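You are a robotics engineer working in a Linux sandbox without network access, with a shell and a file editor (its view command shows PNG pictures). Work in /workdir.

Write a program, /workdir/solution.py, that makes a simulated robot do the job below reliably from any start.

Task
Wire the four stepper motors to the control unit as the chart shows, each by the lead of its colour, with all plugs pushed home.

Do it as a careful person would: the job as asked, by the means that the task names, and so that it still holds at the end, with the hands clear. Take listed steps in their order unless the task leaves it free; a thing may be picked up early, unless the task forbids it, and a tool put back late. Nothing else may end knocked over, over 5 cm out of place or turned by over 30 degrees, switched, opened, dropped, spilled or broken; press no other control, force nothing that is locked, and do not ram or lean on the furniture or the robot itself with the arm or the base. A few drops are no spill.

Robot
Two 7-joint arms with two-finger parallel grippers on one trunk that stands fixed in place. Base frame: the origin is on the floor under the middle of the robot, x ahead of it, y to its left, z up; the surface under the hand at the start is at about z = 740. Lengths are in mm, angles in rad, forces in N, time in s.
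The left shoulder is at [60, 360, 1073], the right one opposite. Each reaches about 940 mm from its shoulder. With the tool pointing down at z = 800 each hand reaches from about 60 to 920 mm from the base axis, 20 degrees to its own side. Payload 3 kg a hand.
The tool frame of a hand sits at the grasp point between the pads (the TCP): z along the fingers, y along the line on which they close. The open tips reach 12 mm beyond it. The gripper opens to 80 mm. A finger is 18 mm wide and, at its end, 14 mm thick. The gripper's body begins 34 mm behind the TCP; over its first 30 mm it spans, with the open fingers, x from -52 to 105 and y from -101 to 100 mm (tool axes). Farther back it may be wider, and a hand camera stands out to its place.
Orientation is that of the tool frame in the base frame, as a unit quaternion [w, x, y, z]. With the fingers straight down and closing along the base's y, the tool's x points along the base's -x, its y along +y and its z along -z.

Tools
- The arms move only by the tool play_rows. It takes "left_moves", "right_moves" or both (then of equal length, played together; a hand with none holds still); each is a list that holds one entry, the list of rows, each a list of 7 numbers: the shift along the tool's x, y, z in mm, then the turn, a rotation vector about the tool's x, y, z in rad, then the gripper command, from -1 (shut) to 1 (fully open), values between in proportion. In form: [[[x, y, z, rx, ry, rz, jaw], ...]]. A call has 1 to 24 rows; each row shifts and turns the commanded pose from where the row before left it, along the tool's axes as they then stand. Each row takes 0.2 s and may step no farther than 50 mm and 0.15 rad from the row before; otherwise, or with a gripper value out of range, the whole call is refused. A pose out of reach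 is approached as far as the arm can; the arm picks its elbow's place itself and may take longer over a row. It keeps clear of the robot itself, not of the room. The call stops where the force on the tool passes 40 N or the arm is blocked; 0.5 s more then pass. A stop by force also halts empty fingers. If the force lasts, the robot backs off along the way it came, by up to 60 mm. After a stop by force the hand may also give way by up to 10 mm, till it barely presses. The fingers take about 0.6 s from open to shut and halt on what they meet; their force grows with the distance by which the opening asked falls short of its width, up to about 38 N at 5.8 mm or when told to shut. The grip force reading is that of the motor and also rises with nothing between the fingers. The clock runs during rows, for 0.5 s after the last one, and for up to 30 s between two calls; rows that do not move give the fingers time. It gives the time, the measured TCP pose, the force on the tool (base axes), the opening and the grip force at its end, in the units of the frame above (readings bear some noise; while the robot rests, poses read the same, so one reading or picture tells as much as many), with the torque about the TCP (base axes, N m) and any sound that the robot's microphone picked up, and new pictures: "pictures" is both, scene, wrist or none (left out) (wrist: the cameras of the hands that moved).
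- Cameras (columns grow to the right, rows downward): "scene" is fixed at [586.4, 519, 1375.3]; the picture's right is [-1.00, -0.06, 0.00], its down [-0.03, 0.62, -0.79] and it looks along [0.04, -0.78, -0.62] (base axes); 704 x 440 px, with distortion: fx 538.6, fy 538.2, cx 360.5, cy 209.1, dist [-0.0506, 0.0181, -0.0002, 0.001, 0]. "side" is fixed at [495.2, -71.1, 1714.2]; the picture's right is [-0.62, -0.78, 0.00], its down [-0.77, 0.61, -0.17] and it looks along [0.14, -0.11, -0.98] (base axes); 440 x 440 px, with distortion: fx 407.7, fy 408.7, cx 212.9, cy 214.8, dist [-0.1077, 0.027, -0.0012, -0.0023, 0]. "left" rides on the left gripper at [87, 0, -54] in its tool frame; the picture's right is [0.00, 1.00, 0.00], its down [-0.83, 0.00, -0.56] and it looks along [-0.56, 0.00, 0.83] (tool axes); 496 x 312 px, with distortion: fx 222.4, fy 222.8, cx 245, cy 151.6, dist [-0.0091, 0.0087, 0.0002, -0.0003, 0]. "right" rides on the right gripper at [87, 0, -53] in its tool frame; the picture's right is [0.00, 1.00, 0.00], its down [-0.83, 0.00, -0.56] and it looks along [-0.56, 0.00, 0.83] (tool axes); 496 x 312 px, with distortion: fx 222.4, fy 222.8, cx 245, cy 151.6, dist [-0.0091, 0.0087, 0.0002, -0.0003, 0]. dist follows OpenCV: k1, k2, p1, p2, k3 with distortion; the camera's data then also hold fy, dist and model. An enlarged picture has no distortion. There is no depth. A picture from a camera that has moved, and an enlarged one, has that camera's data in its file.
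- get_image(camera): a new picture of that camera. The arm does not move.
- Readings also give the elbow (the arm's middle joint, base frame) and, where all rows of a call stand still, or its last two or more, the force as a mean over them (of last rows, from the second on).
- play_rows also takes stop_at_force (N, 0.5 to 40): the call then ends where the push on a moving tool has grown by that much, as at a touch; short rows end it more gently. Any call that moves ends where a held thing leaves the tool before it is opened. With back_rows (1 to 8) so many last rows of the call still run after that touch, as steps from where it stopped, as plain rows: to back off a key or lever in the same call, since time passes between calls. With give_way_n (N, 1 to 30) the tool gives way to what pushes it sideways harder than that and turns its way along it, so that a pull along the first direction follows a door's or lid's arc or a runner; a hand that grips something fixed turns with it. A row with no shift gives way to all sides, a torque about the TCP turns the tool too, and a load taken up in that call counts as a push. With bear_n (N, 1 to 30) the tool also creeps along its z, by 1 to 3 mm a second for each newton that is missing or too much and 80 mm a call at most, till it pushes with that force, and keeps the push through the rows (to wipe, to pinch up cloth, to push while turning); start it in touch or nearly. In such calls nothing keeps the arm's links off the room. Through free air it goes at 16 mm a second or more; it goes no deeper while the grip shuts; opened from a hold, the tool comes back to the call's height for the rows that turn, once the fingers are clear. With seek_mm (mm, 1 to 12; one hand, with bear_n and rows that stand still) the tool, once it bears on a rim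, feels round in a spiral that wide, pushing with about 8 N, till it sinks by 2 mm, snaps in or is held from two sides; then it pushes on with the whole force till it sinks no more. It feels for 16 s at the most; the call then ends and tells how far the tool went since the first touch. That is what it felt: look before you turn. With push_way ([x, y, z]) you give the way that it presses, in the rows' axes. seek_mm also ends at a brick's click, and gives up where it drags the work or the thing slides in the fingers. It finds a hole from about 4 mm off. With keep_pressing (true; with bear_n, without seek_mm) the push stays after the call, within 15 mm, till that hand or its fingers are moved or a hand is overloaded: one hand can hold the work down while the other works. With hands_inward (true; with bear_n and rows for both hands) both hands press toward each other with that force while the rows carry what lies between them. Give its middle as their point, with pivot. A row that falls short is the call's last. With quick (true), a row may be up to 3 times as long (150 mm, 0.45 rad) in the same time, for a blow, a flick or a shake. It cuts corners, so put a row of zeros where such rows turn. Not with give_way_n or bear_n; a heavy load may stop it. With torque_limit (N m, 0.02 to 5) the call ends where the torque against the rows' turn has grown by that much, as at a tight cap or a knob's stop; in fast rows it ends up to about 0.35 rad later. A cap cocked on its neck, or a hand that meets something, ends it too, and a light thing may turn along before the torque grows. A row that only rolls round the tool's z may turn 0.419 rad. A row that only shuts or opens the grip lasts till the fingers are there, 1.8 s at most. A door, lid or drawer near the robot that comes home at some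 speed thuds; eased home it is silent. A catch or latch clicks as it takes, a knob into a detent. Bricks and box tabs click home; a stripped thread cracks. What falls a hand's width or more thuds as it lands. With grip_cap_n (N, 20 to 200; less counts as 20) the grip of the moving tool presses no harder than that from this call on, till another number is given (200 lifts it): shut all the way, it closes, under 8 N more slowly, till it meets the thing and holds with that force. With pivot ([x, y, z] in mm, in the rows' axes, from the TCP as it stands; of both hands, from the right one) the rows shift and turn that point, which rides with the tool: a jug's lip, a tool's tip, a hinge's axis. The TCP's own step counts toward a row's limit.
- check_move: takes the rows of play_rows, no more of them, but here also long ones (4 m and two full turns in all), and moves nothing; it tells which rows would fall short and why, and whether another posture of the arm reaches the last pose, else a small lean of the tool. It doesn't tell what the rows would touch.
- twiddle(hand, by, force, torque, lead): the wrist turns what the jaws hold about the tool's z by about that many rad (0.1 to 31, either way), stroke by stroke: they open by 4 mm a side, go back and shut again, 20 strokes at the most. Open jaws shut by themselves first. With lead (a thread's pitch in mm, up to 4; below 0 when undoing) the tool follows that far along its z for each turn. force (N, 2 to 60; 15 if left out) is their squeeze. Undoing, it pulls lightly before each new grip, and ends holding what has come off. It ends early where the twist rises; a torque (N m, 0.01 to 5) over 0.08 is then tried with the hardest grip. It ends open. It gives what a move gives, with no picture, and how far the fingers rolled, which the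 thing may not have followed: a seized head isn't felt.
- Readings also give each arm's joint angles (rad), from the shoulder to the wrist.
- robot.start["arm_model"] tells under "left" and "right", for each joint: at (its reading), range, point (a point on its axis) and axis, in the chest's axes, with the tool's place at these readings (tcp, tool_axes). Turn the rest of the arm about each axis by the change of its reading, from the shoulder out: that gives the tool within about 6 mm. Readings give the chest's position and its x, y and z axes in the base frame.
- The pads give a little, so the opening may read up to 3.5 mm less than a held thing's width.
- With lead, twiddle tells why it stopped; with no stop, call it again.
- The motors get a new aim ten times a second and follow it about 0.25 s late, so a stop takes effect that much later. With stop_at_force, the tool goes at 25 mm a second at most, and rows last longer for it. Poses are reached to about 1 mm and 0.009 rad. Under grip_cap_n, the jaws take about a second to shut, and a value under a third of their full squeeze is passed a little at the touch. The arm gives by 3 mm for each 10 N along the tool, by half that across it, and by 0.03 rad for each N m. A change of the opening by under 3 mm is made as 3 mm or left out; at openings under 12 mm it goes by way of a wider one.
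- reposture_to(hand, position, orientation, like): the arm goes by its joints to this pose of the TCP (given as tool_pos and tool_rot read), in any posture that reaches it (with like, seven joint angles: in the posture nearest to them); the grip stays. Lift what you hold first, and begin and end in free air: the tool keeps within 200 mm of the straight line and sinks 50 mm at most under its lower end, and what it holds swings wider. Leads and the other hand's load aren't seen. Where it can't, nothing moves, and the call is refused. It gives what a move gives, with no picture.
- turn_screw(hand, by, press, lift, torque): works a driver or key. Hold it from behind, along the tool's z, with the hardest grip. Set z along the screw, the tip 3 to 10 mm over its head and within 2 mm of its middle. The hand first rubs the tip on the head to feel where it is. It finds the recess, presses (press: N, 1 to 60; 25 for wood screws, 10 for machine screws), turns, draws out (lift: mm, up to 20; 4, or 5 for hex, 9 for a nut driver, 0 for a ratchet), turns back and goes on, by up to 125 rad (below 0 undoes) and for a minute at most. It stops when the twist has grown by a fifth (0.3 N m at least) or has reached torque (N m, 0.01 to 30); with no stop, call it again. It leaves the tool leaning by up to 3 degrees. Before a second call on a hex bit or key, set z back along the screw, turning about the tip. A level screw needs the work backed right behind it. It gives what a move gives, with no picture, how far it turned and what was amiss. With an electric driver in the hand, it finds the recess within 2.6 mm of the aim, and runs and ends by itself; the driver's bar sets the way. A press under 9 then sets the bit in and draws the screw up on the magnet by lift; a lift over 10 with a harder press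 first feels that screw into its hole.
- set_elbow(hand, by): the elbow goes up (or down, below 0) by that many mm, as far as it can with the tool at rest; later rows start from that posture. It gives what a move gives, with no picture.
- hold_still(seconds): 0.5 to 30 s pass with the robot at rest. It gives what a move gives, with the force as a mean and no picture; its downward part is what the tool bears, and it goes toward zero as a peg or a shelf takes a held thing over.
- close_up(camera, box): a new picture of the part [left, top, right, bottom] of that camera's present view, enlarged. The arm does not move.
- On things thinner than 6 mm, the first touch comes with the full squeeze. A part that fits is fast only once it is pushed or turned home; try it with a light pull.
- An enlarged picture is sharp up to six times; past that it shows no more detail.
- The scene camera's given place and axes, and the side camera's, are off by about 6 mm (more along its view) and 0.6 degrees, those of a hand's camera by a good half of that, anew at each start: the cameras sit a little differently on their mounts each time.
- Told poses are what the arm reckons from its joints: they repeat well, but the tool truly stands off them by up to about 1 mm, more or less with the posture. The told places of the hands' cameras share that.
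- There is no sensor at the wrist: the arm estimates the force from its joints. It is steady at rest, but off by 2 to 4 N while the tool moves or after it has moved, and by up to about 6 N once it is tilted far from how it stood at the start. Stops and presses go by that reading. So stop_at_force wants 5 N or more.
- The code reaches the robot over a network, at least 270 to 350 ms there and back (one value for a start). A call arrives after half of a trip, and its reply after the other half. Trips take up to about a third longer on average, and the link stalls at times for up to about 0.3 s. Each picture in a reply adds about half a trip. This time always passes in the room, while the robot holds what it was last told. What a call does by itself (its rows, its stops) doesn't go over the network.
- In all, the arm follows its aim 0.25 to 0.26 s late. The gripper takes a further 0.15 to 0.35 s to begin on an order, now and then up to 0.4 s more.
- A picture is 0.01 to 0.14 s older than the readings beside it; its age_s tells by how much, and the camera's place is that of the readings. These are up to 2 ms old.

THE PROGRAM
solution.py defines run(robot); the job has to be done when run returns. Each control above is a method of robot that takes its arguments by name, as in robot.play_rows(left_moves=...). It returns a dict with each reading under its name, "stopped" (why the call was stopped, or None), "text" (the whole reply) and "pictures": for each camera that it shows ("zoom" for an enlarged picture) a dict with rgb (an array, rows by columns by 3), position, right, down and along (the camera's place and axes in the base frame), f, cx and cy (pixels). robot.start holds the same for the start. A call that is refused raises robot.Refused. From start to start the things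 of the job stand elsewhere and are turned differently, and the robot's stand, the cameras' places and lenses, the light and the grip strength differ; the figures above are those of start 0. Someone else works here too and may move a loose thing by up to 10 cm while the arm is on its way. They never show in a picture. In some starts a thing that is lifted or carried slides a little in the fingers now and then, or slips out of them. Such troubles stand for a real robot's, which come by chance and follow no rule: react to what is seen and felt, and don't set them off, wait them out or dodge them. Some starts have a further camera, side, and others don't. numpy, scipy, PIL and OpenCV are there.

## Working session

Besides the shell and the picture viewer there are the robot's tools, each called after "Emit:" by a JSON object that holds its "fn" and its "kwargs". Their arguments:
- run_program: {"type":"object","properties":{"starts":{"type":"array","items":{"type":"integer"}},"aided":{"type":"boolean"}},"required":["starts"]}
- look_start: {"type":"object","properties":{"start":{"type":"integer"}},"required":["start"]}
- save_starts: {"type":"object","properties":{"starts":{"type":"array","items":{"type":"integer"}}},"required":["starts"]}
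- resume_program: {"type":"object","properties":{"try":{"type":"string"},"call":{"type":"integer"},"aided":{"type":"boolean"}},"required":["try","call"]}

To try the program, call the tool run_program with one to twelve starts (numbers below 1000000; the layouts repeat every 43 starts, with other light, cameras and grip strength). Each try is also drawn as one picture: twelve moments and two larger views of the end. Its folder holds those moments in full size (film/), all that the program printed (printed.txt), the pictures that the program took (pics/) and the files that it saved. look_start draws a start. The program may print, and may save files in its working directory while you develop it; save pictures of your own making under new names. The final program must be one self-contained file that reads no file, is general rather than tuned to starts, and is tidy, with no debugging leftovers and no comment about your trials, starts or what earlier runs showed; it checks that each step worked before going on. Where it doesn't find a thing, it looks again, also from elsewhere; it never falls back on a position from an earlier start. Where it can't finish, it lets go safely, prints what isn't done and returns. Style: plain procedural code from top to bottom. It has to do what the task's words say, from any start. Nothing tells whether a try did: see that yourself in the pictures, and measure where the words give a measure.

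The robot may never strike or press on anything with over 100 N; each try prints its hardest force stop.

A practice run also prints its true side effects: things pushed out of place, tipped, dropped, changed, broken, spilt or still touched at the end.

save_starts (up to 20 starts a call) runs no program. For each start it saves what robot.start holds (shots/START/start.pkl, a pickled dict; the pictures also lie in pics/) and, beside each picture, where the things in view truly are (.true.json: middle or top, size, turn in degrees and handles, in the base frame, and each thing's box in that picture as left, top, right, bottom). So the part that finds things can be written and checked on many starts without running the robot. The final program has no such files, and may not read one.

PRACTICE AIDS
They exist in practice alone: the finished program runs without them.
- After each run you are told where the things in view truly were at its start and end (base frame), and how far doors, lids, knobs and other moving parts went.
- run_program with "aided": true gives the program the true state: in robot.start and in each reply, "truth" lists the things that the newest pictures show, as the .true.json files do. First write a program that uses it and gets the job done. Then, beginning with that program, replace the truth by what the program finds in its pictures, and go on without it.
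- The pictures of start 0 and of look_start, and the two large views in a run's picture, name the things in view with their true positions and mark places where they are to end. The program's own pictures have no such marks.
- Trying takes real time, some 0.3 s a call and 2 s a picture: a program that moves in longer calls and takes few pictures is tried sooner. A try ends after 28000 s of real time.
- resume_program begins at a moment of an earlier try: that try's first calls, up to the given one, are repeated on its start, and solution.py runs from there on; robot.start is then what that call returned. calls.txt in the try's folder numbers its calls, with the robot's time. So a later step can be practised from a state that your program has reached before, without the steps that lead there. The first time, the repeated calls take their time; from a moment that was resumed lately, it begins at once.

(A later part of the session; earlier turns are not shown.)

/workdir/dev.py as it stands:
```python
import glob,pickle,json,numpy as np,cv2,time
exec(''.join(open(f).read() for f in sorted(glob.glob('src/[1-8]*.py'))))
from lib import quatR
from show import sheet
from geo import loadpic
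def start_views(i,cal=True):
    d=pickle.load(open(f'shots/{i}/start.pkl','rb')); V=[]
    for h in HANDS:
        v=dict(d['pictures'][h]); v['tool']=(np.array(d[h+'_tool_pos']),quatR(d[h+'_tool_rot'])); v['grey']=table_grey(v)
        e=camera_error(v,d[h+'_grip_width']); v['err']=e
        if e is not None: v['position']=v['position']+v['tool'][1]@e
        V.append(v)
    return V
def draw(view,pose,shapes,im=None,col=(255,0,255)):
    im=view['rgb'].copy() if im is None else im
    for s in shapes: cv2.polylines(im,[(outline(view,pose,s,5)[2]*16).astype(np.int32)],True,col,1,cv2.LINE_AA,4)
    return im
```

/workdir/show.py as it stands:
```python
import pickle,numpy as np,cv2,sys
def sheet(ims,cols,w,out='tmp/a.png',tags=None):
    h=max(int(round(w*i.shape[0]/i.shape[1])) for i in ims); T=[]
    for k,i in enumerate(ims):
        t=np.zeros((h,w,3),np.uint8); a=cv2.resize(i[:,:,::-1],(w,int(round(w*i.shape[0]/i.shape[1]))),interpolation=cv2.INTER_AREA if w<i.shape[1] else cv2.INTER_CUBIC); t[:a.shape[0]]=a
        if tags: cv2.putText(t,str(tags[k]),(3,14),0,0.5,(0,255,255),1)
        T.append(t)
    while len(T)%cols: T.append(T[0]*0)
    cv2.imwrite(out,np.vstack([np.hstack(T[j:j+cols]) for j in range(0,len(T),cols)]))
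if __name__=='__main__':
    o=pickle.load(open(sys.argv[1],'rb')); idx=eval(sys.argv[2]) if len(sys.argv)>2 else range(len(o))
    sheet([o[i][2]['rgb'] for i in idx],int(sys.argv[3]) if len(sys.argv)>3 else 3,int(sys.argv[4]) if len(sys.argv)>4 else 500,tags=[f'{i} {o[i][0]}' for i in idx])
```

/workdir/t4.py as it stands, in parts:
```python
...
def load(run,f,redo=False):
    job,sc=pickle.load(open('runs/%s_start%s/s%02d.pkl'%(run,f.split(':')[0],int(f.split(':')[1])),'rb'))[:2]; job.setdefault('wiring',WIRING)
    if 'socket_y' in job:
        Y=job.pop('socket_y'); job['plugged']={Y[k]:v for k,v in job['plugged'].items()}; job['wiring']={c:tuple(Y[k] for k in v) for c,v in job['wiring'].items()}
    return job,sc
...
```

Emit:
{"fn": "run_program", "kwargs": {"starts": [207,209,194,184,206,205,208,210,211,212,213,214]}}

```text
start 207: the program ran to its end; ended at 666 s after 364 calls; force stops 0; side effects: none; picture: runs/036_start207/film.png
truly, at the start (base frame, mm): red lead middle [632.0, 167.0, 743.0]; red plug middle [613.0, 53.0, 746.0], turned -178.0 degrees; red plug middle [664.0, 55.0, 746.0], turned -174.0 degrees; green lead middle [709.0, -318.0, 743.0]; green plug middle [700.0, -203.0, 747.0], turned -7.0 degrees; green plug middle [742.0, -203.0, 746.0], turned -5.0 degrees; blue lead middle [663.0, 76.0, 742.0]; blue plug middle [682.0, -40.0, 746.0], turned -159.0 degrees; blue plug middle [725.0, -24.0, 746.0], turned -160.0 degrees; yellow lead middle [697.0, -228.0, 742.0]; yellow plug middle [672.0, -116.0, 746.0], turned -3.0 degrees; yellow plug middle [719.0, -109.0, 746.0], turned 2.0 degrees; levelling nut middle [641.0, 248.0, 747.0], turned 0.0 degrees; levelling nut middle [641.0, 323.0, 747.0],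 turned 0.0 degrees; levelling nut middle [713.0, 260.0, 747.0], turned 0.0 degrees; levelling nut middle [713.0, 335.0, 747.0], turned 0.0 degrees
truly, at the end (base frame, mm): red lead middle [661.0, 36.0, 759.0]; red plug middle [772.0, -14.0, 780.0], turned -90.0 degrees; red plug middle [772.0, 70.0, 780.0], turned -90.0 degrees; green lead middle [675.0, -178.0, 762.0]; green plug middle [772.0, -58.0, 780.0], turned -90.0 degrees; green plug middle [772.0, -300.0, 780.0], turned -91.0 degrees; blue lead middle [675.0, 19.0, 761.0]; blue plug middle [772.0, -102.0, 780.0], turned -90.0 degrees; blue plug middle [772.0, 140.0, 780.0], turned -90.0 degrees; yellow lead middle [659.0, -193.0, 759.0]; yellow plug middle [772.0, -146.0, 780.0], turned -90.0 degrees; yellow plug middle [772.0, -230.0, 780.0], turned -90.0 degrees; levelling nut middle [641.0, 323.0, 747.0], turned 0.0 degrees; levelling nut middle [641.0, 249.0, 747.0], turned 0.0 degrees; levelling nut middle [713.0, 335.0, 747.0], turned 0.0 degrees; levelling nut middle [713.0, 260.0, 747.0], turned 0.0 degrees
All four motors are wired, with all plugs pushed home.

start 209: the program ran to its end; ended at 867 s after 449 calls; force stops 1, the hardest at 40 N; side effects: none; picture: runs/036_start209/film.png
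truly, at the start (base frame, mm): red lead middle [569.0, 15.0, 742.0]; red plug middle [600.0, -98.0, 746.0], turned -153.0 degrees; red plug middle [642.0, -78.0, 746.0], turned -153.0 degrees; green lead middle [708.0, -353.0, 742.0]; green plug middle [686.0, -236.0, 746.0], turned 0.0 degrees; green plug middle [732.0, -237.0, 746.0], turned 0.0 degrees; blue lead middle [749.0, -24.0, 742.0]; blue plug middle [696.0, -121.0, 746.0], turned 150.0 degrees; blue plug middle [736.0, -144.0, 746.0], turned 150.0 degrees; yellow lead middle [581.0, -362.0, 742.0]; yellow plug middle [602.0, -246.0, 746.0], turned -22.0 degrees; yellow plug middle [645.0, -263.0, 746.0], turned -22.0 degrees; levelling nut middle [641.0, 198.0, 747.0], turned 0.0 degrees; levelling nut middle [713.0, 210.0, 747.0], turned 0.0 degrees; levelling nut middle [641.0, 273.0, 747.0], turned 0.0 degrees; levelling nut middle [713.0, 285.0, 747.0], turned 0.0 degrees
truly, at the end (base frame, mm): red lead middle [659.0, -17.0, 759.0]; red plug middle [772.0, -64.0, 780.0], turned -90.0 degrees; red plug middle [772.0, 20.0, 780.0], turned -90.0 degrees; green lead middle [674.0, -228.0, 764.0]; green plug middle [772.0, -108.0, 780.0], turned -89.0 degrees; green plug middle [772.0, -350.0, 780.0], turned -91.0 degrees; blue lead middle [676.0, -38.0, 762.0]; blue plug middle [772.0, -152.0, 780.0], turned -90.0 degrees; blue plug middle [772.0, 90.0, 780.0], turned -89.0 degrees; yellow lead middle [659.0, -244.0, 759.0]; yellow plug middle [772.0, -196.0, 780.0], turned -91.0 degrees; yellow plug middle [772.0, -280.0, 780.0], turned -90.0 degrees; levelling nut middle [641.0, 273.0, 747.0], turned 0.0 degrees; levelling nut middle [713.0, 285.0, 747.0], turned 0.0 degrees; levelling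 nut middle [641.0, 198.0, 747.0], turned 0.0 degrees; heated bed middle [755.0, 450.0, 759.0], turned -90.0 degrees
All four motors are wired, with all plugs pushed home.

start 194: the program ran to its end; ended at 869 s after 430 calls; force stops 4, the hardest at 43 N; side effects: none; picture: runs/036_start194/film.png
truly, at the start (base frame, mm): red lead middle [619.0, 210.0, 747.0]; red plug middle [586.0, 95.0, 746.0], turned 172.0 degrees; red plug middle [629.0, 95.0, 746.0], turned 172.0 degrees; green lead middle [754.0, -255.0, 742.0]; green plug middle [699.0, -157.0, 746.0], turned 29.0 degrees; green plug middle [739.0, -135.0, 746.0], turned 29.0 degrees; blue lead middle [685.0, 119.0, 742.0]; blue plug middle [656.0, 9.0, 746.0], turned 178.0 degrees; blue plug middle [688.0, -1.0, 746.0], turned 173.0 degrees; yellow lead middle [638.0, -191.0, 742.0]; yellow plug middle [585.0, -85.0, 746.0], turned 15.0 degrees; yellow plug middle [630.0, -73.0, 746.0], turned 15.0 degrees; levelling nut middle [641.0, 298.0, 747.0], turned 0.0 degrees; levelling nut middle [713.0, 310.0, 747.0], turned 0.0 degrees; levelling nut middle [641.0, 373.0, 747.0], turned 0.0 degrees; levelling nut middle [713.0, 385.0, 747.0], turned 0.0 degrees
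truly, at the end (base frame, mm): red lead middle [659.0, 81.0, 760.0]; red plug middle [772.0, 36.0, 780.0], turned -89.0 degrees; red plug middle [772.0, 120.0, 780.0], turned -90.0 degrees; green lead middle [698.0, -129.0, 770.0]; green plug middle [772.0, -8.0, 780.0], turned -88.0 degrees; green plug middle [772.0, -250.0, 780.0], turned -91.0 degrees; blue lead middle [739.0, 27.0, 802.0]; blue plug middle [772.0, -52.0, 780.0], turned -89.0 degrees; blue plug middle [772.0, 189.0, 780.0], turned -87.0 degrees; yellow lead middle [660.0, -146.0, 762.0]; yellow plug middle [772.0, -96.0, 780.0], turned -90.0 degrees; yellow plug middle [772.0, -180.0, 780.0], turned -90.0 degrees; levelling nut middle [641.0, 373.0, 747.0], turned 0.0 degrees; levelling nut middle [641.0, 298.0, 747.0], turned 0.0 degrees; levelling nut middle [713.0, 385.0, 747.0], turned 0.0 degrees; levelling nut middle [713.0, 310.0, 747.0], turned 0.0 degrees
All four motors are wired, with all plugs pushed home.

start 184: the program ran to its end; ended at 1003 s after 523 calls; force stops 0; side effects: none; picture: runs/036_start184/film.png
truly, at the start (base frame, mm): red lead middle [634.0, 235.0, 742.0]; red plug middle [608.0, 120.0, 746.0], turned 178.0 degrees; red plug middle [654.0, 118.0, 746.0], turned 178.0 degrees; green lead middle [683.0, -195.0, 742.0]; green plug middle [696.0, -77.0, 746.0], turned -17.0 degrees; green plug middle [740.0, -91.0, 746.0], turned -17.0 degrees; blue lead middle [753.0, 145.0, 742.0]; blue plug middle [705.0, 45.0, 746.0], turned 153.0 degrees; blue plug middle [746.0, 24.0, 746.0], turned 153.0 degrees; yellow lead middle [565.0, -200.0, 742.0]; yellow plug middle [588.0, -84.0, 746.0], turned -22.0 degrees; yellow plug middle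 [630.0, -102.0, 746.0], turned -22.0 degrees; levelling nut middle [641.0, 298.0, 747.0], turned 0.0 degrees; levelling nut middle [713.0, 310.0, 747.0], turned 0.0 degrees; levelling nut middle [641.0, 373.0, 747.0], turned 0.0 degrees; levelling nut middle [713.0, 385.0, 747.0], turned 0.0 degrees
truly, at the end (base frame, mm): red lead middle [659.0, 84.0, 759.0]; red plug middle [772.0, 36.0, 780.0], turned -90.0 degrees; red plug middle [772.0, 120.0, 780.0], turned -91.0 degrees; green lead middle [674.0, -122.0, 764.0]; green plug middle [772.0, -8.0, 780.0], turned -89.0 degrees; green plug middle [772.0, -250.0, 780.0], turned -91.0 degrees; blue lead middle [675.0, 64.0, 766.0]; blue plug middle [772.0, -52.0, 780.0], turned -90.0 degrees; blue plug middle [772.0, 190.0, 780.0], turned -89.0 degrees; yellow lead middle [659.0, -144.0, 760.0]; yellow plug middle [772.0, -96.0, 780.0], turned -90.0 degrees; yellow plug middle [772.0, -180.0, 780.0], turned -89.0 degrees; levelling nut middle [641.0, 373.0, 747.0], turned 0.0 degrees; levelling nut middle [635.0, 296.0, 747.0], turned 1.0 degrees; levelling nut middle [713.0, 385.0, 747.0], turned 0.0 degrees; levelling nut middle [713.0, 310.0, 747.0], turned 0.0 degrees
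All four motors are wired, with all plugs pushed home.

start 206: the program ran to its end; ended at 804 s after 427 calls; force stops 0; side effects: none; picture: runs/036_start206/film.png
truly, at the start (base frame, mm): red lead middle [670.0, 197.0, 742.0]; red plug middle [622.0, 90.0, 746.0], turned 167.0 degrees; red plug middle [667.0, 80.0, 746.0], turned 167.0 degrees; green lead middle [726.0, -167.0, 742.0]; green plug middle [702.0, -52.0, 746.0], turned 0.0 degrees; green plug middle [748.0, -51.0, 746.0], turned 0.0 degrees; blue lead middle [740.0, 134.0, 742.0]; blue plug middle [710.0, 20.0, 746.0], turned 176.0 degrees; blue plug middle [756.0, 17.0, 746.0], turned 176.0 degrees; yellow lead middle [643.0, -221.0, 742.0]; yellow plug middle [581.0, -120.0, 746.0], turned 21.0 degrees; yellow plug middle [624.0, -104.0, 746.0], turned 21.0 degrees; levelling nut middle [641.0, 298.0, 747.0], turned 0.0 degrees; levelling nut middle [641.0, 373.0, 747.0], turned 0.0 degrees
truly, at the end (base frame, mm): red lead middle [660.0, 86.0, 759.0]; red plug middle [772.0, 36.0, 780.0], turned -90.0 degrees; red plug middle [772.0, 120.0, 780.0], turned -90.0 degrees; green lead middle [675.0, -128.0, 761.0]; green plug middle [772.0, -8.0, 780.0], turned -89.0 degrees; green plug middle [772.0, -250.0, 780.0], turned -91.0 degrees; blue lead middle [674.0, 69.0, 763.0]; blue plug middle [772.0, -52.0, 780.0], turned -90.0 degrees; blue plug middle [772.0, 190.0, 780.0], turned -90.0 degrees; yellow lead middle [659.0, -144.0, 759.0]; yellow plug middle [772.0, -96.0, 780.0], turned -89.0 degrees; yellow plug middle [772.0, -180.0, 780.0], turned -90.0 degrees; levelling nut middle [641.0, 373.0, 747.0], turned 0.0 degrees; levelling nut middle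 [641.0, 298.0, 747.0], turned 0.0 degrees; levelling nut middle [713.0, 385.0, 747.0], turned 0.0 degrees; levelling nut middle [713.0, 310.0, 747.0], turned 0.0 degrees
All four motors are wired, with all plugs pushed home.

start 205: the program ran to its end; ended at 751 s after 396 calls; force stops 0; side effects: none; picture: runs/036_start205/film.png
truly, at the start (base frame, mm): red lead middle [667.0, 186.0, 744.0]; red plug middle [601.0, 84.0, 746.0], turned 153.0 degrees; red plug middle [634.0, 80.0, 747.0], turned 151.0 degrees; green lead middle [706.0, -225.0, 742.0]; green plug middle [690.0, -108.0, 746.0], turned -3.0 degrees; green plug middle [736.0, -111.0, 746.0], turned -4.0 degrees; blue lead middle [697.0, 142.0, 742.0]; blue plug middle [690.0, 24.0, 746.0], turned -174.0 degrees; blue plug middle [735.0, 30.0, 746.0], turned -173.0 degrees; yellow lead middle [634.0, -252.0, 742.0]; yellow plug middle [603.0, -138.0, 746.0], turned 4.0 degrees; yellow plug middle [649.0, -135.0, 746.0], turned 4.0 degrees; levelling nut middle [641.0, 298.0, 747.0], turned 0.0 degrees; levelling nut middle [641.0, 373.0, 747.0], turned 0.0 degrees; levelling nut middle [713.0, 310.0, 747.0], turned 0.0 degrees; levelling nut middle [713.0, 385.0, 747.0], turned 0.0 degrees
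truly, at the end (base frame, mm): red lead middle [659.0, 84.0, 759.0]; red plug middle [772.0, 35.0, 780.0], turned -88.0 degrees; red plug middle [772.0, 120.0, 780.0], turned -90.0 degrees; green lead middle [674.0, -128.0, 764.0]; green plug middle [772.0, -8.0, 780.0], turned -89.0 degrees; green plug middle [772.0, -250.0, 780.0], turned -91.0 degrees; blue lead middle [675.0, 68.0, 763.0]; blue plug middle [772.0, -52.0, 780.0], turned -90.0 degrees; blue plug middle [772.0, 190.0, 780.0], turned -90.0 degrees; yellow lead middle [659.0, -146.0, 759.0]; yellow plug middle [772.0, -96.0, 780.0], turned -89.0 degrees; yellow plug middle [772.0, -180.0, 780.0], turned -89.0 degrees; levelling nut middle [641.0, 373.0, 747.0], turned 0.0 degrees; levelling nut middle [641.0, 298.0, 747.0], turned 0.0 degrees; levelling nut middle [713.0, 385.0, 747.0], turned 0.0 degrees; levelling nut middle [713.0, 310.0, 747.0], turned 0.0 degrees
All four motors are wired, with all plugs pushed home.

start 208: the program ran to its end; ended at 1824 s after 856 calls; force stops 0; side effects: pressed on flush door leaf with the arm or base; picture: runs/036_start208/film.png
truly, at the start (base frame, mm): red lead middle [681.0, 173.0, 742.0]; red plug middle [591.0, 96.0, 746.0], turned 142.0 degrees; red plug middle [628.0, 68.0, 746.0], turned 142.0 degrees; green lead middle [742.0, -191.0, 742.0]; green plug middle [713.0, -76.0, 746.0], turned 3.0 degrees; green plug middle [759.0, -74.0, 746.0], turned 3.0 degrees; blue lead middle [761.0, 185.0, 765.0]; blue plug middle [700.0, 91.0, 746.0], turned 160.0 degrees; blue plug middle [744.0, 76.0, 746.0], turned 160.0 degrees; yellow lead middle [651.0, -176.0, 742.0]; yellow plug middle [583.0, -80.0, 746.0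], turned 24.0 degrees; yellow plug middle [625.0, -61.0, 746.0], turned 24.0 degrees; levelling nut middle [641.0, 298.0, 747.0], turned 0.0 degrees; levelling nut middle [641.0, 373.0, 747.0], turned 0.0 degrees; levelling nut middle [713.0, 310.0, 747.0], turned 0.0 degrees; levelling nut middle [713.0, 385.0, 747.0], turned 0.0 degrees
truly, at the end (base frame, mm): red lead middle [681.0, 173.0, 742.0]; red plug middle [591.0, 96.0, 746.0], turned 142.0 degrees; red plug middle [628.0, 68.0, 746.0], turned 142.0 degrees; green lead middle [742.0, -191.0, 742.0]; green plug middle [713.0, -76.0, 746.0], turned 3.0 degrees; green plug middle [759.0, -74.0, 746.0], turned 3.0 degrees; blue lead middle [761.0, 185.0, 765.0]; blue plug middle [700.0, 91.0, 746.0], turned 160.0 degrees; blue plug middle [744.0, 76.0, 746.0], turned 160.0 degrees; yellow lead middle [594.0, -266.0, 742.0]; yellow plug middle [589.0, -131.0, 746.0], turned -6.0 degrees; yellow plug middle [675.0, -185.0, 746.0], turned -21.0 degrees; levelling nut middle [641.0, 373.0, 747.0], turned 0.0 degrees; levelling nut middle [641.0, 298.0, 747.0], turned 0.0 degrees; levelling nut middle [713.0, 385.0, 747.0], turned 0.0 degrees; levelling nut middle [713.0, 310.0, 747.0], turned 0.0 degrees
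Not done: the red lead is not plugged into its motor.
Not done: the red lead is not plugged into its port.
Not done: the green lead is not plugged into its motor.
Not done: the green lead is not plugged into its port.
Not done: the blue lead is not plugged into its motor.
Not done: the blue lead is not plugged into its port.
Not done: the yellow lead is not plugged into its motor.
Not done: the yellow lead is not plugged into its port.

start 210: the program ran to its end; ended at 787 s after 428 calls; force stops 0; side effects: none; picture: runs/036_start210/film.png
truly, at the start (base frame, mm): red lead middle [549.0, 143.0, 741.0]; red plug middle [584.0, 30.0, 746.0], turned -151.0 degrees; red plug middle [624.0, 52.0, 746.0], turned -151.0 degrees; green lead middle [714.0, -233.0, 742.0]; green plug middle [686.0, -118.0, 746.0], turned 2.0 degrees; green plug middle [732.0, -116.0, 746.0], turned 2.0 degrees; blue lead middle [738.0, 115.0, 742.0]; blue plug middle [705.0, 2.0, 746.0], turned 175.0 degrees; blue plug middle [751.0, -2.0, 746.0], turned 175.0 degrees; yellow lead middle [583.0, -178.0, 742.0]; yellow plug middle [589.0, -60.0, 746.0], turned -14.0 degrees; yellow plug middle [634.0, -71.0, 746.0], turned -14.0 degrees; levelling nut middle [641.0, 298.0, 747.0], turned 0.0 degrees; levelling nut middle [713.0, 310.0, 747.0], turned 0.0 degrees; levelling nut middle [641.0, 373.0, 747.0], turned 0.0 degrees; linear bearing middle [789.0, 315.0, 751.0], turned -90.0 degrees
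truly, at the end (base frame, mm): red lead middle [659.0, 84.0, 759.0]; red plug middle [772.0, 36.0, 780.0], turned -90.0 degrees; red plug middle [772.0, 120.0, 780.0], turned -90.0 degrees; green lead middle [674.0, -129.0, 763.0]; green plug middle [772.0, -8.0, 780.0], turned -89.0 degrees; green plug middle [772.0, -250.0, 780.0], turned -90.0 degrees; blue lead middle [674.0, 69.0, 763.0]; blue plug middle [772.0, -52.0, 780.0], turned -91.0 degrees; blue plug middle [772.0, 190.0, 780.0], turned -90.0 degrees; yellow lead middle [659.0, -144.0, 759.0]; yellow plug middle [772.0, -96.0, 780.0], turned -90.0 degrees; yellow plug middle [772.0, -180.0, 780.0], turned -90.0 degrees; levelling nut middle [641.0, 373.0, 747.0], turned 0.0 degrees; levelling nut middle [641.0, 298.0, 747.0], turned 0.0 degrees; levelling nut middle [713.0, 385.0, 747.0], turned 0.0 degrees; levelling nut middle [713.0, 310.0, 747.0], turned 0.0 degrees
All four motors are wired, with all plugs pushed home.

start 211: the program ran to its end; ended at 854 s after 441 calls; force stops 0; side effects: none; picture: runs/036_start211/film.png
truly, at the start (base frame, mm): red lead middle [645.0, 125.0, 742.0]; red plug middle [602.0, 15.0, 746.0], turned 170.0 degrees; red plug middle [648.0, 7.0, 746.0], turned 170.0 degrees; green lead middle [744.0, -271.0, 742.0]; green plug middle [707.0, -159.0, 746.0], turned 7.0 degrees; green plug middle [753.0, -153.0, 746.0], turned 7.0 degrees; blue lead middle [749.0, 42.0, 742.0]; blue plug middle [696.0, -56.0, 746.0], turned 151.0 degrees; blue plug middle [737.0, -79.0, 746.0], turned 151.0 degrees; yellow lead middle [645.0, -253.0, 742.0]; yellow plug middle [583.0, -152.0, 746.0], turned 20.0 degrees; yellow plug middle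 [627.0, -136.0, 746.0], turned 20.0 degrees; levelling nut middle [641.0, 248.0, 747.0], turned 0.0 degrees; levelling nut middle [641.0, 323.0, 747.0], turned 0.0 degrees; levelling nut middle [713.0, 260.0, 747.0], turned 0.0 degrees; levelling nut middle [713.0, 335.0, 747.0], turned 0.0 degrees
truly, at the end (base frame, mm): red lead middle [659.0, 35.0, 759.0]; red plug middle [772.0, -14.0, 780.0], turned -90.0 degrees; red plug middle [772.0, 70.0, 780.0], turned -90.0 degrees; green lead middle [674.0, -179.0, 762.0]; green plug middle [772.0, -58.0, 780.0], turned -89.0 degrees; green plug middle [772.0, -300.0, 780.0], turned -90.0 degrees; blue lead middle [674.0, 15.0, 764.0]; blue plug middle [772.0, -102.0, 780.0], turned -91.0 degrees; blue plug middle [772.0, 140.0, 780.0], turned -90.0 degrees; yellow lead middle [659.0, -194.0, 759.0]; yellow plug middle [772.0, -146.0, 780.0], turned -90.0 degrees; yellow plug middle [772.0, -230.0, 780.0], turned -90.0 degrees; levelling nut middle [641.0, 323.0, 747.0], turned 0.0 degrees; levelling nut middle [641.0, 248.0, 747.0], turned 0.0 degrees; levelling nut middle [713.0, 335.0, 747.0], turned 0.0 degrees; levelling nut middle [713.0, 260.0, 747.0], turned 0.0 degrees
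All four motors are wired, with all plugs pushed home.

start 212: the program ran to its end; ended at 732 s after 390 calls; force stops 0; side effects: none; picture: runs/036_start212/film.png
truly, at the start (base frame, mm): red lead middle [606.0, 204.0, 742.0]; red plug middle [589.0, 87.0, 746.0], turned -177.0 degrees; red plug middle [635.0, 90.0, 746.0], turned -177.0 degrees; green lead middle [746.0, -193.0, 742.0]; green plug middle [710.0, -82.0, 746.0], turned 10.0 degrees; green plug middle [755.0, -74.0, 746.0], turned 10.0 degrees; blue lead middle [674.0, 106.0, 742.0]; blue plug middle [673.0, -13.0, 746.0], turned -164.0 degrees; blue plug middle [718.0, -1.0, 746.0], turned -164.0 degrees; yellow lead middle [544.0, -224.0, 740.0]; yellow plug middle [587.0, -114.0, 746.0], turned -32.0 degrees; yellow plug middle [626.0, -139.0, 746.0], turned -33.0 degrees; levelling nut middle [641.0, 298.0, 747.0], turned 0.0 degrees; levelling nut middle [713.0, 310.0, 747.0], turned 0.0 degrees; levelling nut middle [641.0, 373.0, 747.0], turned 0.0 degrees; linear bearing middle [789.0, 315.0, 751.0], turned -90.0 degrees
truly, at the end (base frame, mm): red lead middle [660.0, 86.0, 759.0]; red plug middle [772.0, 36.0, 780.0], turned -90.0 degrees; red plug middle [772.0, 120.0, 780.0], turned -90.0 degrees; green lead middle [673.0, -125.0, 765.0]; green plug middle [772.0, -8.0, 780.0], turned -90.0 degrees; green plug middle [772.0, -249.0, 780.0], turned -93.0 degrees; blue lead middle [675.0, 71.0, 761.0]; blue plug middle [772.0, -52.0, 780.0], turned -91.0 degrees; blue plug middle [772.0, 190.0, 780.0], turned -90.0 degrees; yellow lead middle [659.0, -144.0, 759.0]; yellow plug middle [772.0, -96.0, 780.0], turned -90.0 degrees; yellow plug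 middle [772.0, -180.0, 780.0], turned -89.0 degrees; levelling nut middle [641.0, 373.0, 747.0], turned 0.0 degrees; levelling nut middle [641.0, 298.0, 747.0], turned 0.0 degrees; levelling nut middle [713.0, 385.0, 747.0], turned 0.0 degrees; levelling nut middle [713.0, 310.0, 747.0], turned 0.0 degrees
All four motors are wired, with all plugs pushed home.

start 213: the program ran to its end; ended at 704 s after 367 calls; force stops 0; side effects: none; picture: runs/036_start213/film.png
truly, at the start (base frame, mm): red lead middle [585.0, 143.0, 742.0]; red plug middle [597.0, 26.0, 746.0], turned -163.0 degrees; red plug middle [641.0, 39.0, 746.0], turned -163.0 degrees; green lead middle [688.0, -204.0, 742.0]; green plug middle [692.0, -86.0, 746.0], turned -13.0 degrees; green plug middle [737.0, -96.0, 746.0], turned -13.0 degrees; blue lead middle [715.0, 194.0, 742.0]; blue plug middle [695.0, 78.0, 746.0], turned -179.0 degrees; blue plug middle [741.0, 79.0, 746.0], turned -179.0 degrees; yellow lead middle [616.0, -198.0, 742.0]; yellow plug middle [593.0, -83.0, 746.0], turned 0.0 degrees; yellow plug middle [639.0, -82.0, 746.0], turned 0.0 degrees; levelling nut middle [641.0, 298.0, 747.0], turned 0.0 degrees; levelling nut middle [641.0, 373.0, 747.0], turned 0.0 degrees; levelling nut middle [713.0, 310.0, 747.0], turned 0.0 degrees; levelling nut middle [713.0, 385.0, 747.0], turned 0.0 degrees
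truly, at the end (base frame, mm): red lead middle [659.0, 85.0, 759.0]; red plug middle [772.0, 36.0, 780.0], turned -90.0 degrees; red plug middle [772.0, 120.0, 780.0], turned -91.0 degrees; green lead middle [675.0, -128.0, 761.0]; green plug middle [772.0, -8.0, 780.0], turned -90.0 degrees; green plug middle [772.0, -250.0, 780.0], turned -91.0 degrees; blue lead middle [675.0, 68.0, 763.0]; blue plug middle [772.0, -52.0, 780.0], turned -90.0 degrees; blue plug middle [772.0, 190.0, 780.0], turned -89.0 degrees; yellow lead middle [659.0, -143.0, 759.0]; yellow plug middle [772.0, -96.0, 780.0], turned -90.0 degrees; yellow plug middle [772.0, -180.0, 780.0], turned -90.0 degrees; levelling nut middle [641.0, 373.0, 747.0], turned 0.0 degrees; levelling nut middle [641.0, 298.0, 747.0], turned 0.0 degrees; levelling nut middle [713.0, 385.0, 747.0], turned 0.0 degrees; levelling nut middle [713.0, 310.0, 747.0], turned 0.0 degrees
All four motors are wired, with all plugs pushed home.

start 214: the program ran to its end; ended at 815 s after 443 calls; force stops 0; side effects: none; picture: runs/036_start214/film.png
truly, at the start (base frame, mm): red lead middle [550.0, 108.0, 741.0]; red plug middle [587.0, -4.0, 746.0], turned -150.0 degrees; red plug middle [627.0, 19.0, 746.0], turned -150.0 degrees; green lead middle [747.0, -201.0, 742.0]; green plug middle [698.0, -99.0, 746.0], turned 24.0 degrees; green plug middle [740.0, -81.0, 746.0], turned 24.0 degrees; blue lead middle [713.0, 115.0, 742.0]; blue plug middle [688.0, 0.0, 746.0], turned 179.0 degrees; blue plug middle [734.0, -1.0, 746.0], turned 179.0 degrees; yellow lead middle [640.0, -290.0, 742.0]; yellow plug middle [609.0, -176.0, 746.0], turned 4.0 degrees; yellow plug middle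 [655.0, -173.0, 746.0], turned 4.0 degrees; levelling nut middle [641.0, 298.0, 747.0], turned 0.0 degrees; levelling nut middle [713.0, 310.0, 747.0], turned 0.0 degrees; levelling nut middle [641.0, 373.0, 747.0], turned 0.0 degrees; levelling nut middle [713.0, 385.0, 747.0], turned 0.0 degrees
truly, at the end (base frame, mm): red lead middle [659.0, 84.0, 759.0]; red plug middle [772.0, 36.0, 780.0], turned -90.0 degrees; red plug middle [772.0, 120.0, 780.0], turned -90.0 degrees; green lead middle [674.0, -124.0, 763.0]; green plug middle [772.0, -9.0, 780.0], turned -87.0 degrees; green plug middle [771.0, -250.0, 780.0], turned -91.0 degrees; blue lead middle [674.0, 68.0, 764.0]; blue plug middle [772.0, -52.0, 780.0], turned -90.0 degrees; blue plug middle [772.0, 189.0, 780.0], turned -89.0 degrees; yellow lead middle [659.0, -144.0, 759.0]; yellow plug middle [772.0, -96.0, 780.0], turned -90.0 degrees; yellow plug middle [772.0, -180.0, 780.0], turned -90.0 degrees; levelling nut middle [641.0, 373.0, 747.0], turned 0.0 degrees; levelling nut middle [641.0, 298.0, 747.0], turned 0.0 degrees; levelling nut middle [713.0, 385.0, 747.0], turned 0.0 degrees; levelling nut middle [713.0, 310.0, 747.0], turned 0.0 degrees
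All four motors are wired, with all plugs pushed home.
```

```bash
cd /workdir; head -40 runs/036_start208/log.txt | cut -c1-330; python3 lg.py 036 194 209 | cut -c1-420
```

```text
chart right [[(28, 24), (29, 52)], None, [(29, 24), (29, 52)], None]
chart left [[(27, 24), (27, 52)], [(28, 25), (28, 52)], [(28, 24), (29, 51)], [(28, 24), (29, 55)]]
[[[0.5  0.95 0.37 0.57]
  [0.5  0.63 0.45 0.95]
  [0.75 0.57 0.52 0.54]
  [0.47 0.43 0.94 0.49]]

 [[0.95 0.74 0.75 0.66]
  [0.78 0.96 0.83 0.59]
  [0.77 0.84 0.95 0.67]
  [0.69 0.64 0.71 0.96]]]
== 0 t 27.6
   grip yellow -150.0 (-168 -19 10|114 -0 -0) 10.0 0.1 10.1
DO plug yellow E right 10.1 
  see ['0.52 0.00', '0.22 0.00'] (-165 -24 8|114 -1 2)
  grasp 0.2 (-159 -38 15|114 -12 0)
  down [ 0.2  0.8 10.2] [ 1.2 -0.4  0.1] stopped in row 7 (right hand): the force on the tool changed
  shut 22.0 0.0
  SNAG [0.   0.08]
  SNAG [0. 0.]
== 1 t 86.9
   grip yellow -150.0 (-169 -18 9|115 -4 2) 10.0 8.3 18.3
   grip green -220.0 (-29 -31 10|95 -2 2) 12.0 inf inf
   grip blue 220.0 (-49 93 12|-112 -3 2) 12.0 inf inf
   grip green 22.0 (-75 -33 10|95 -4 1) 16.0 9.8 25.8
   grip blue -22.0 (-89 110 10|-101 9 -3) 16.0 5.4 33.4
DO plug yellow E right 18.3 
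  see ['0.42 0.00', '0.44 0.00'] (-167 -22 5|114 -1 109)
== 2 t 122.3
   grip yellow -150.0 (-169 -18 10|116 -5 2) 10.0 13.1 24.2
   drag yellow -150.0 3.1 (2, 300, 25, 0, 10.0, '(-157 -39 6|117 0 0)')
   grip green -220.0 (-29 -30 10|94 -1 4) 12.0 inf inf
   grip blue 220.0 (-49 94 12|-112 -3 2) 12.0 inf inf
   grip green 22.0 (-75 -33 10|96 -4 1) 16.0 9.8 25.8
   grip blue -22.0 (-89 109 9|-101 9 0) 16.0 5.1 33.1
DO drag yellow E left 21.5 (2, 300, 25, 0, 10.0, '(-157 -39 6|117 0 0)')
  cable [ 3.6  1.7 -0. ] 0.68
  down [-0.1 -0.   1.1] [ 0.6 -0.5  2.9] 
  pinch 4.4
== 3 t 174.2
#### 194
0 Er; 1 Xl; 2 drag blue M3 right 27.0 (2, 239, 25, 0, 10.0, '(-141 7 6|-92 0 0)')
3 M3l; 4 drag blue Z left 1.9 (5, 150, 50, 35, 10.0, '(-73 66 6|30 0 0)')
5 Zl; 6 plug green M2 right 27.2 | grasp 11.3 (-86 -128 18|119 -0 -12) | enter [-12.3 0.2 0.1] False -8.0 [-0.4 1.9 0.2] seated 0.4
7 Yr; 8 plug yellow M4 right 97.0 | grasp 9.9 (-161 53 14|56 -11 0) | push 4.0 True False [-2.2 0.3 0.1] [-31. 0.4 6.6] | STOP 589.6 (right hand): the force on the tool passed its limit at 40 N (the readings are from after the stop); | push 7.0 False False [-2.4 0.3 0.1] [-10. 2.1 2.7] | push 4.0 True False [-2.2 0.3 0.4] [-28.6 -2. 9.1] | STOP 606.9 (right hand): the force on the tool passed its limit at 40 N (the r
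9 M4r; 10 M1l; #### 209
0 Er; 1 Xl; 2 M2r; 3 Yr; 4 drag blue M3 right 46.6 (3, 119, 25, 0, 10.0, '(-135 29 6|-121 0 0)')
5 drag blue Z left 38.6 (15, 150, 130, 0, 10.0, '(-85 34 6|-85 0 0)') | down [0.2 0.1 4.6] | pinch 0.0
6 drag blue Z left 35.1 (14, 150, 130, -35, 10.0, '(-77 50 6|-78 0 0)')
7 plug blue Z left 21.6 | grasp 11.3 (-74 54 18|-71 -5 12) | push 4.0 True False [-4.8 -0.1 0.7] [-32.8 5.4 7.9] | STOP 477.4 (left hand): the force on the tool passed its limit at 40 N (the readings are from after the stop); | push 7.0 False False [-4.9 -0.1 0.8] [-9.4 1.9 3.3] seated 1.1
8 drag blue M3 right 3.8 (8, 300, 25, 35, 10.0, '(-94 96 6|-49 0 0)')
9 plug blue M3 right 5.4 | grasp 8.0 (-80 122 14|-42 -11 4) seated 0.6
10 drag yellow M4 right 90.8 (5, 330, 50, 0, 10.0, '(-116 -75 6|75 0 0)')
11 plug yellow M4 right 90.2 | enter [-12.6 -0.1 -0.2] False -8.6 [-0.5 -0.5 0.7] seek | stops so far: 1, the hardest at 40 N seated 0.3
12 M1l; 
```

View /workdir/runs/036_start208/film.png

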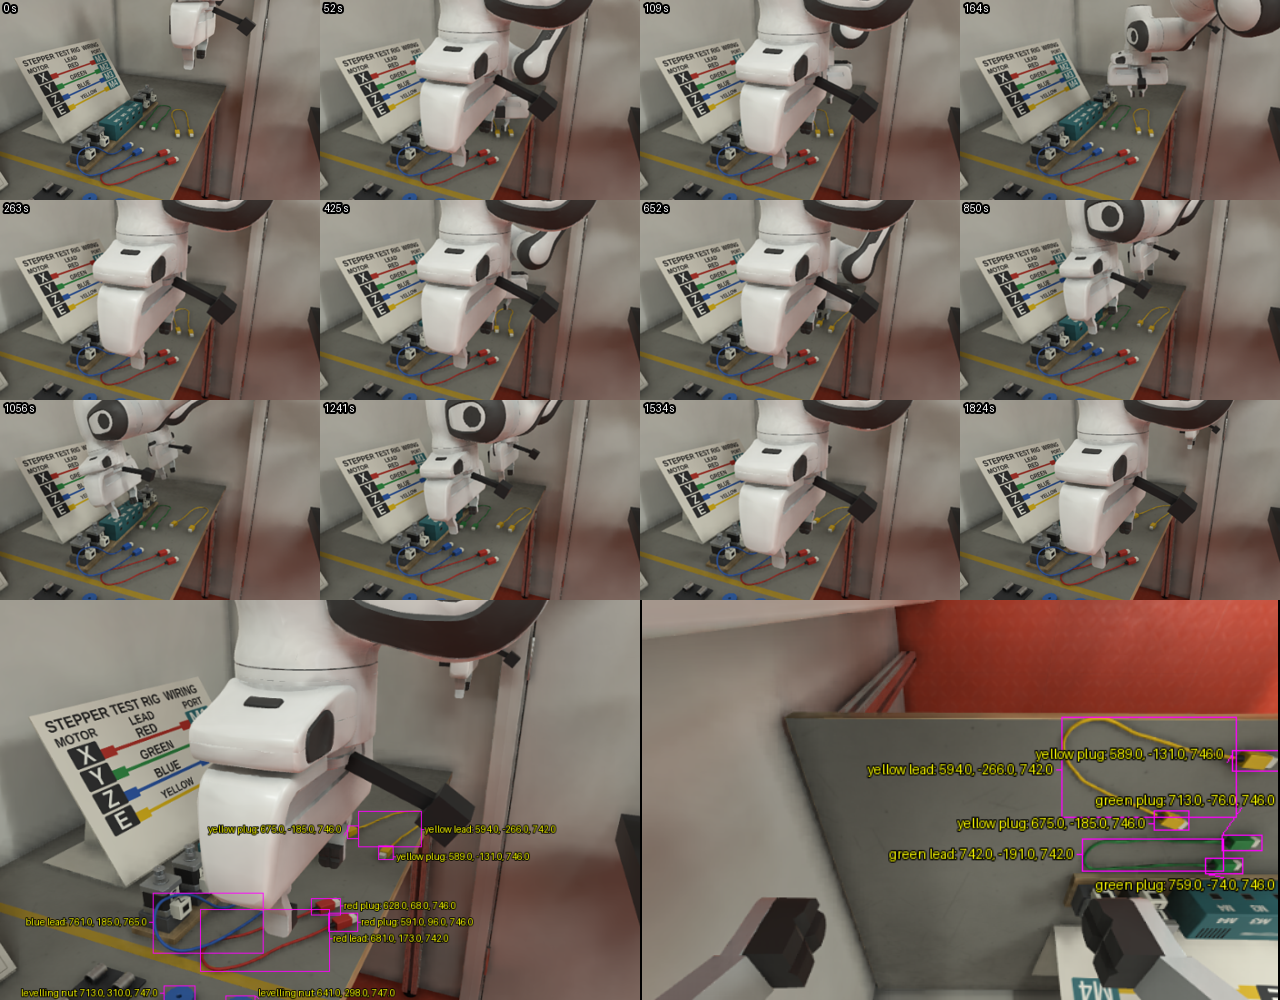

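```bash
cd /workdir && cat src/3_fitting.py; python3 - <<'E'
import pickle,glob
for s in (208,207,209):
    job=pickle.load(open('runs/036_start%d/s00.pkl'%s,'rb'))[0]; print(s,job['camera_error'],job['rig'][0],job['grey'],job['table_edge'])
E
grep -n -E "STOP|REPOS|->" runs/036_start208/log.txt | cut -c1-260 | head -20; ls runs/036_start208/pics | head -20 | tr '\n' ' '
```

```text
# ---------------------------------------------------------------- fitting shapes to edges

def outline(view, pose, shape, spacing):
    """Points of a convex shape that lie on its outline in a picture, their normals there, and the outline."""
    pixels = project(view, to_base(pose, shape))
    hull = cv2.convexHull(pixels.astype(np.float32), returnPoints=False)[:, 0]
    points, normals = [np.zeros((0, 3))], [np.zeros((0, 2))]
    for a, b in zip(hull, np.roll(hull, -1)):
        side = pixels[b] - pixels[a]
        length = np.linalg.norm(side)
        count = min(int(length / spacing), 40)
        if count:
            normal = np.array([side[1], -side[0]]) / length
            points.append(shape[a] + np.outer((np.arange(count) + .5) / count, shape[b] - shape[a]))
            normals.append(np.tile(normal * np.sign(normal @ (pixels[a] - pixels.mean(axis=0))), (count, 1)))
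    return np.vstack(points), np.vstack(normals), pixels[hull].astype(np.float32)


def depth_inside(polygon, pixels):
    return np.array([cv2.pointPolygonTest(polygon, (float(u), float(v)), True) for u, v in pixels])


def slopes(image, pixels, normals, reach):
    """How fast the image rises along each normal, in steps of a quarter pixel, and those steps."""
    steps = np.arange(-round(4 * reach), round(4 * reach) + 1) / 4
    line = pixels[:, None] + steps[:, None] * normals[:, None]
    tangents = (normals @ [[0, 1], [-1, 0]])[:, None]
    profile = np.mean([sample(image, line + k * tangents) for k in (-1.5, -.5, .5, 1.5)], axis=0)
    return 4 * ndimage.gaussian_filter1d(profile, 2.5, axis=1, order=1, mode="nearest"), steps


def matches(view, points, pixels, normals, response, steps, least):
    """For each point, the pixel along its normal where the response peaks, and whether that is an edge."""
    peak = (response * (1 - .3 * (steps / steps[-1]) ** 2)).argmax(axis=1)
    found = (response[np.arange(len(peak)), peak] > least) & (peak > 0) & (peak < len(steps) - 1)
    return view, points, normals, pixels + steps[peak, None] * normals, found


def falling_edges(view, pose, points, normals, image, reach, least):
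    pixels = project(view, to_base(pose, points))
    seen = in_picture(view, pixels, 2)
    rise, steps = slopes(image, pixels[seen], normals[seen], max(2., reach * pixels_per_mm(view, pose[0])))
    return matches(view, points[seen], pixels[seen], normals[seen], -rise, steps, least)


def plug_edges(view, pose, reach, colour):
    """Edge matches for a plug's coloured body and for its white nose."""
    image = balanced(view)
    spacing = max(2., .7 * pixels_per_mm(view, pose[0]))
    body, nose, tail = (outline(view, pose, shape, spacing) for shape in (BODY, NOSE, TAIL))
    eye = to_local(pose, view["position"])[0]
    covers = ([nose[2]] if eye > 0 else [tail[2]] if eye < -26 else []), [body[2]]
    channels = image @ CHROMA[colour], image.min(axis=2)
    found = []
    for (points, normals, _), polygons, channel in zip((body, nose), covers, channels):
        free = np.ones(len(points), bool)
        for polygon in polygons:
            free &= depth_inside(polygon, project(view, to_base(pose, points))) < -.6 * spacing
        found.append(falling_edges(view, pose, points[free], normals[free], channel, reach, .035))
    return found


def unit_edges(view, pose, reach):
    points, normals, _ = outline(view, pose, UNIT, 3.)
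    return [falling_edges(view, pose, points, normals, balanced(view) @ CHROMA["teal"], reach, .03)]


def rim_outline(view, pose):
    """Points on the middle line of a socket's rim, side by side, and their normals in the picture."""
    half = np.array([0, *RIM_SIZE]) / 2
    outward = np.repeat([[0, 1, 0], [0, -1, 0], [0, 0, 1], [0, 0, -1]], 12, axis=0)
    along = np.cross(outward, [1, 0, 0])
    points = (outward + along * np.tile(np.linspace(-.8, .8, 12), 4)[:, None]) * half
    pixels = project(view, to_base(pose, points))
    normals = (project(view, to_base(pose, points + along)) - pixels) @ [[0, 1], [-1, 0]]
    normals *= np.sign(np.sum(normals * (pixels - pixels.mean(axis=0)), axis=1, keepdims=True))
    return points, pixels, normals / np.linalg.norm(normals, axis=1, keepdims=True)


def rim_edges(view, pose, reach, white_face):
    """Edge matches for a socket's grey rim, between the dark hole and the face around it."""
    points, pixels, normals = rim_outline(view, pose)
    scale = pixels_per_mm(view, pose[0])
    image = np.log(balanced(view)[..., 0] + .15)
    inner, steps = slopes(image, pixels - normals * scale * RIM_WIDTH / 2, normals, reach * scale)
    outer, _ = slopes(image, pixels + normals * scale * RIM_WIDTH / 2, normals, reach * scale)
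    response = np.sqrt(np.maximum(inner, 0) * np.maximum(outer if white_face else -outer, 0))
    return [matches(view, points, pixels, normals, response, steps, .04)]


def shifted(pose, change):
    return compose(pose, (change[:3], Rotation.from_rotvec(change[3:]).as_matrix()))


def misfit(pose, edges):
    return np.concatenate([np.sum((project(view, to_base(pose, points)) - pixels) * normals, axis=1)
                           for view, points, normals, pixels, _ in edges])


def fit_pose(guess, spread, find_edges, reaches, noise=.4):
    """Move a shape from its guessed pose till it fits the edges that are found within shrinking reaches.

    spread is how far the guess may be off, in mm and degrees, along and about the shape's axes. Returns
    the pose and, for each set of edges, the share of its points that fit.
    """
    stiffness = 1 / np.concatenate([spread[:3], np.radians(spread[3:])]) ** 2
    nudges = np.diag([1e-2] * 3 + [1e-3] * 3)
    change = np.zeros(6)
    for reach in reaches:
        edges = find_edges(shifted(guess, change), reach)
        found = np.concatenate([edge[4] for edge in edges])
        wide = max(noise, .3 * reach * pixels_per_mm(edges[0][0], guess[0]))
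        for scale in np.geomspace(wide, max(noise, wide / 4), 4):
            errors = misfit(shifted(guess, change), edges)
            jacobian = np.column_stack([(misfit(shifted(guess, change + nudge), edges) - errors) / nudge.sum()
                                        for nudge in nudges])
            weights = found / (scale ** 2 + errors ** 2) / 4
            change -= np.linalg.solve(jacobian.T @ (jacobian * weights[:, None]) + np.diag(stiffness),
                                      jacobian.T @ (errors * weights) + stiffness * change)
    pose = shifted(guess, change)
    return pose, [np.sum(edge[4] & (abs(misfit(pose, [edge])) < 2.5 * noise)) / max(len(edge[4]), 1) for edge in edges]


def camera_error(view, width):
    """How far a hand's camera sits off its told place, in tool axes, from where it sees the pads' borders."""
    steps = np.linspace(0, 1, 10)[:, None]
    borders = [np.array(start) + steps * np.subtract(end, start) + [0, width / 2, 0]
               for start, end in (((9, 9.4, 9), (9, 9.55, -3.7)), ((6.5, 8.3, -5.7), (-7, 8.3, -5.7)))]
    points = np.array([border * [1, side, 1] for border in borders for side in (-1, 1)])
    pixels = project(view, to_base(view["tool"], points))
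    normals = (pixels[:, -1] - pixels[:, 0]) @ [[0, 1], [-1, 0]]
    normals *= np.sign(normals[:, :1]) * [[1], [-1], [1], [-1]] / np.linalg.norm(normals, axis=1, keepdims=True)
    points, normals = points.reshape(-1, 3), np.repeat(normals, len(steps), axis=0)
    darkness = -np.log(view["rgb"].mean(axis=2) + 15)
    errors = lattice(*[np.arange(-11, 11.1, .75)] * 3)
    pixels = project(view, to_base(view["tool"], points - errors[:, None]))
    contrast = np.minimum(sample(darkness, pixels + 1.5 * normals) - sample(darkness, pixels - 1.5 * normals), .7)
    guess = shifted(view["tool"], np.r_[-errors[contrast.mean(axis=1).argmax()], 0, 0, 0])
    pose, (share,) = fit_pose(guess, (3, 3, 3, .01, .01, .01), lambda at, reach: [
        falling_edges(view, at, points, -normals, darkness, reach, .03)], (1.5, 1))
    return -to_local(view["tool"], pose[0]) if share > .7 else None


def refit_rig(views, guess, reaches):
    pose, shares = fit_pose(guess, (10, 10, 1, .01, .01, 4), lambda at, reach: [
        edge for view in views for edge in unit_edges(view, at, reach)], reaches, noise=.8)
    return pose if max(shares) > .6 else None


def find_rig(views):
    """The rig's pose, from the outline of the teal control unit, or None."""
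    inside = lattice((8, 54), np.linspace(-90, 90, 7), (67,)), lattice((0,), np.linspace(-88, 88, 5), (19,))
    around = np.vstack([lattice((72,), np.linspace(-90, 90, 5), (67,)), lattice((-8,), np.linspace(-90, 90, 5), (7,)),
                        lattice((15, 45), (-115, 115), (67,))])
    points = np.vstack([*inside, around])
    signs = np.r_[np.ones(len(points) - len(around)), -np.ones(len(around))]
    places = lattice(np.arange(620, 940, 6), np.arange(-350, 300, 6), (TABLE_Z,))
    masks = [blurred(colour_masks(view)["teal"], 2) for view in views]
    best = 0., None
    for yaw in range(-24, 25, 4):
        spots = places[:, None] + points @ turn("z", yaw).T
        scores = sum(sample(mask, project(view, spots)) for view, mask in zip(views, masks)) @ signs
        if scores.max() > best[0]:
            best = scores.max(), (places[scores.argmax()], turn("z", yaw))
    return None if best[1] is None else refit_rig(views, best[1], (9, 6, 4, 3, 2))


208 {'left': array([ 7.22149918, -1.1269692 , -6.08073442]), 'right': array([-1.90472826,  4.96197279, 11.24898607])} [781.05747246 -26.28086062 741.27860951] {'left': array([105., 106.,  99.]), 'right': array([88., 87., 80.])} -244.0
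207 {'left': array([ 6.53559515, -1.04979368, -4.95468577]), 'right': array([-0.27720689, -1.27976899, -9.63147377])} [784.17193287 -80.38736754 741.67551812] {'left': array([113., 112., 100.]), 'right': array([71., 70., 64.])} -240.0
209 {'left': array([ 6.05548471, -0.43313374, -2.68934289]), 'right': array([ 2.56515965,  0.65569463, -4.14336365])} [ 782.75610231 -129.61115189  741.40745834] {'left': array([91., 96., 97.]), 'right': array([70., 72., 71.])} -239.0
232:  STOP 1136.4 stopped in row 20 (right hand): the arm was blocked; the commanded pose is now the measured one [('right', [-0.552, 0.805, 0.977, 2.128, 0.862, -0.035, -0.553], [655.7, -133.3, 854.0])]
234:  STOP 1148.3 stopped in row 21 (right hand): the arm was blocked; the commanded pose is now the measured one [('right', [-0.531, 0.791, 1.005, 2.075, 1.152, 0.037, -0.862], [652.6, -109.4, 868.9])]
000_left.json 000_left.png 000_right.json 000_right.png 000_scene.json 000_scene.png 000_side.json 000_side.png 002_left.json 002_left.png 003_right.json 003_right.png 007_right.json 007_right.png 008_zoom.json 008_zoom.png 012_left.json 012_left.png 013_zoom.json 013_zoom.png 
```

```bash
cd /workdir && export OMP_NUM_THREADS=1 && cat > t11.py <<'E'
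from dev import *
import sys
def view_of(run,name):
    d=json.load(open('runs/%s/pics/%s.json'%(run,name))); v={k:(np.array(x) if isinstance(x,list) else x) for k,x in d.items()}
    v['rgb']=cv2.imread('runs/%s/pics/%s.png'%(run,name))[...,::-1].copy(); return v
if __name__=='__main__':
    print(json.load(open('runs/036_start208/pics/003_right.json')))
E
python3 t11.py; python3 - <<'E'
import glob,pickle,numpy as np
E=[]
for f in sorted(glob.glob('runs/0[2-9]*/s00.pkl')):
    j=pickle.load(open(f,'rb'))[0]
    for h in ('left','right'): E.append((f[5:-8],h,j['camera_error'][h]))
A=np.array([e[2] for e in E]); print(len(A),A.mean(0),A.std(0))
for e in sorted(E,key=lambda e:-np.linalg.norm(e[2]))[:10]: print(e[0],e[1],e[2].round(1))
E
```

```text
{'position': [473.9, -219.8, 1044.4], 'right': [0.0007, 1.0, 0.0001], 'down': [0.8273, -0.0006, 0.5618], 'along': [0.5618, -0.0003, -0.8273], 'f': 222.4, 'cx': 245.0, 'cy': 151.6, 'fy': 222.8, 'dist': [-0.0091, 0.0087, 0.0002, -0.0003, 0], 'model': 'radial', 'age_s': 0.031}
120 [0.34081176 0.18938201 0.41994245] [3.13266694 2.21674123 3.35426307]
024_start23 left [-10.1   2.9   9.4]
036_start208 right [-1.9  5.  11.2]
036_start207 right [-0.3 -1.3 -9.6]
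036_start208 left [ 7.2 -1.1 -6.1]
024_start25 left [-7.   0.1  6.4]
025_start6 right [-6.2  3.1  5.9]
031_start36 left [ 5.9  3.4 -5.1]
024_start69 right [ 5.7  0.8 -6.3]
024_start49 left [ 6.1  1.3 -5.8]
024_start23 right [-6.8 -4.8  0.9]
```

Emit:
{"fn": "save_starts", "kwargs": {"starts": [208]}}

```text
shots/208: start.pkl, pics/000_scene.true.json, pics/000_right.true.json, pics/000_left.true.json, pics/000_side.true.json
```

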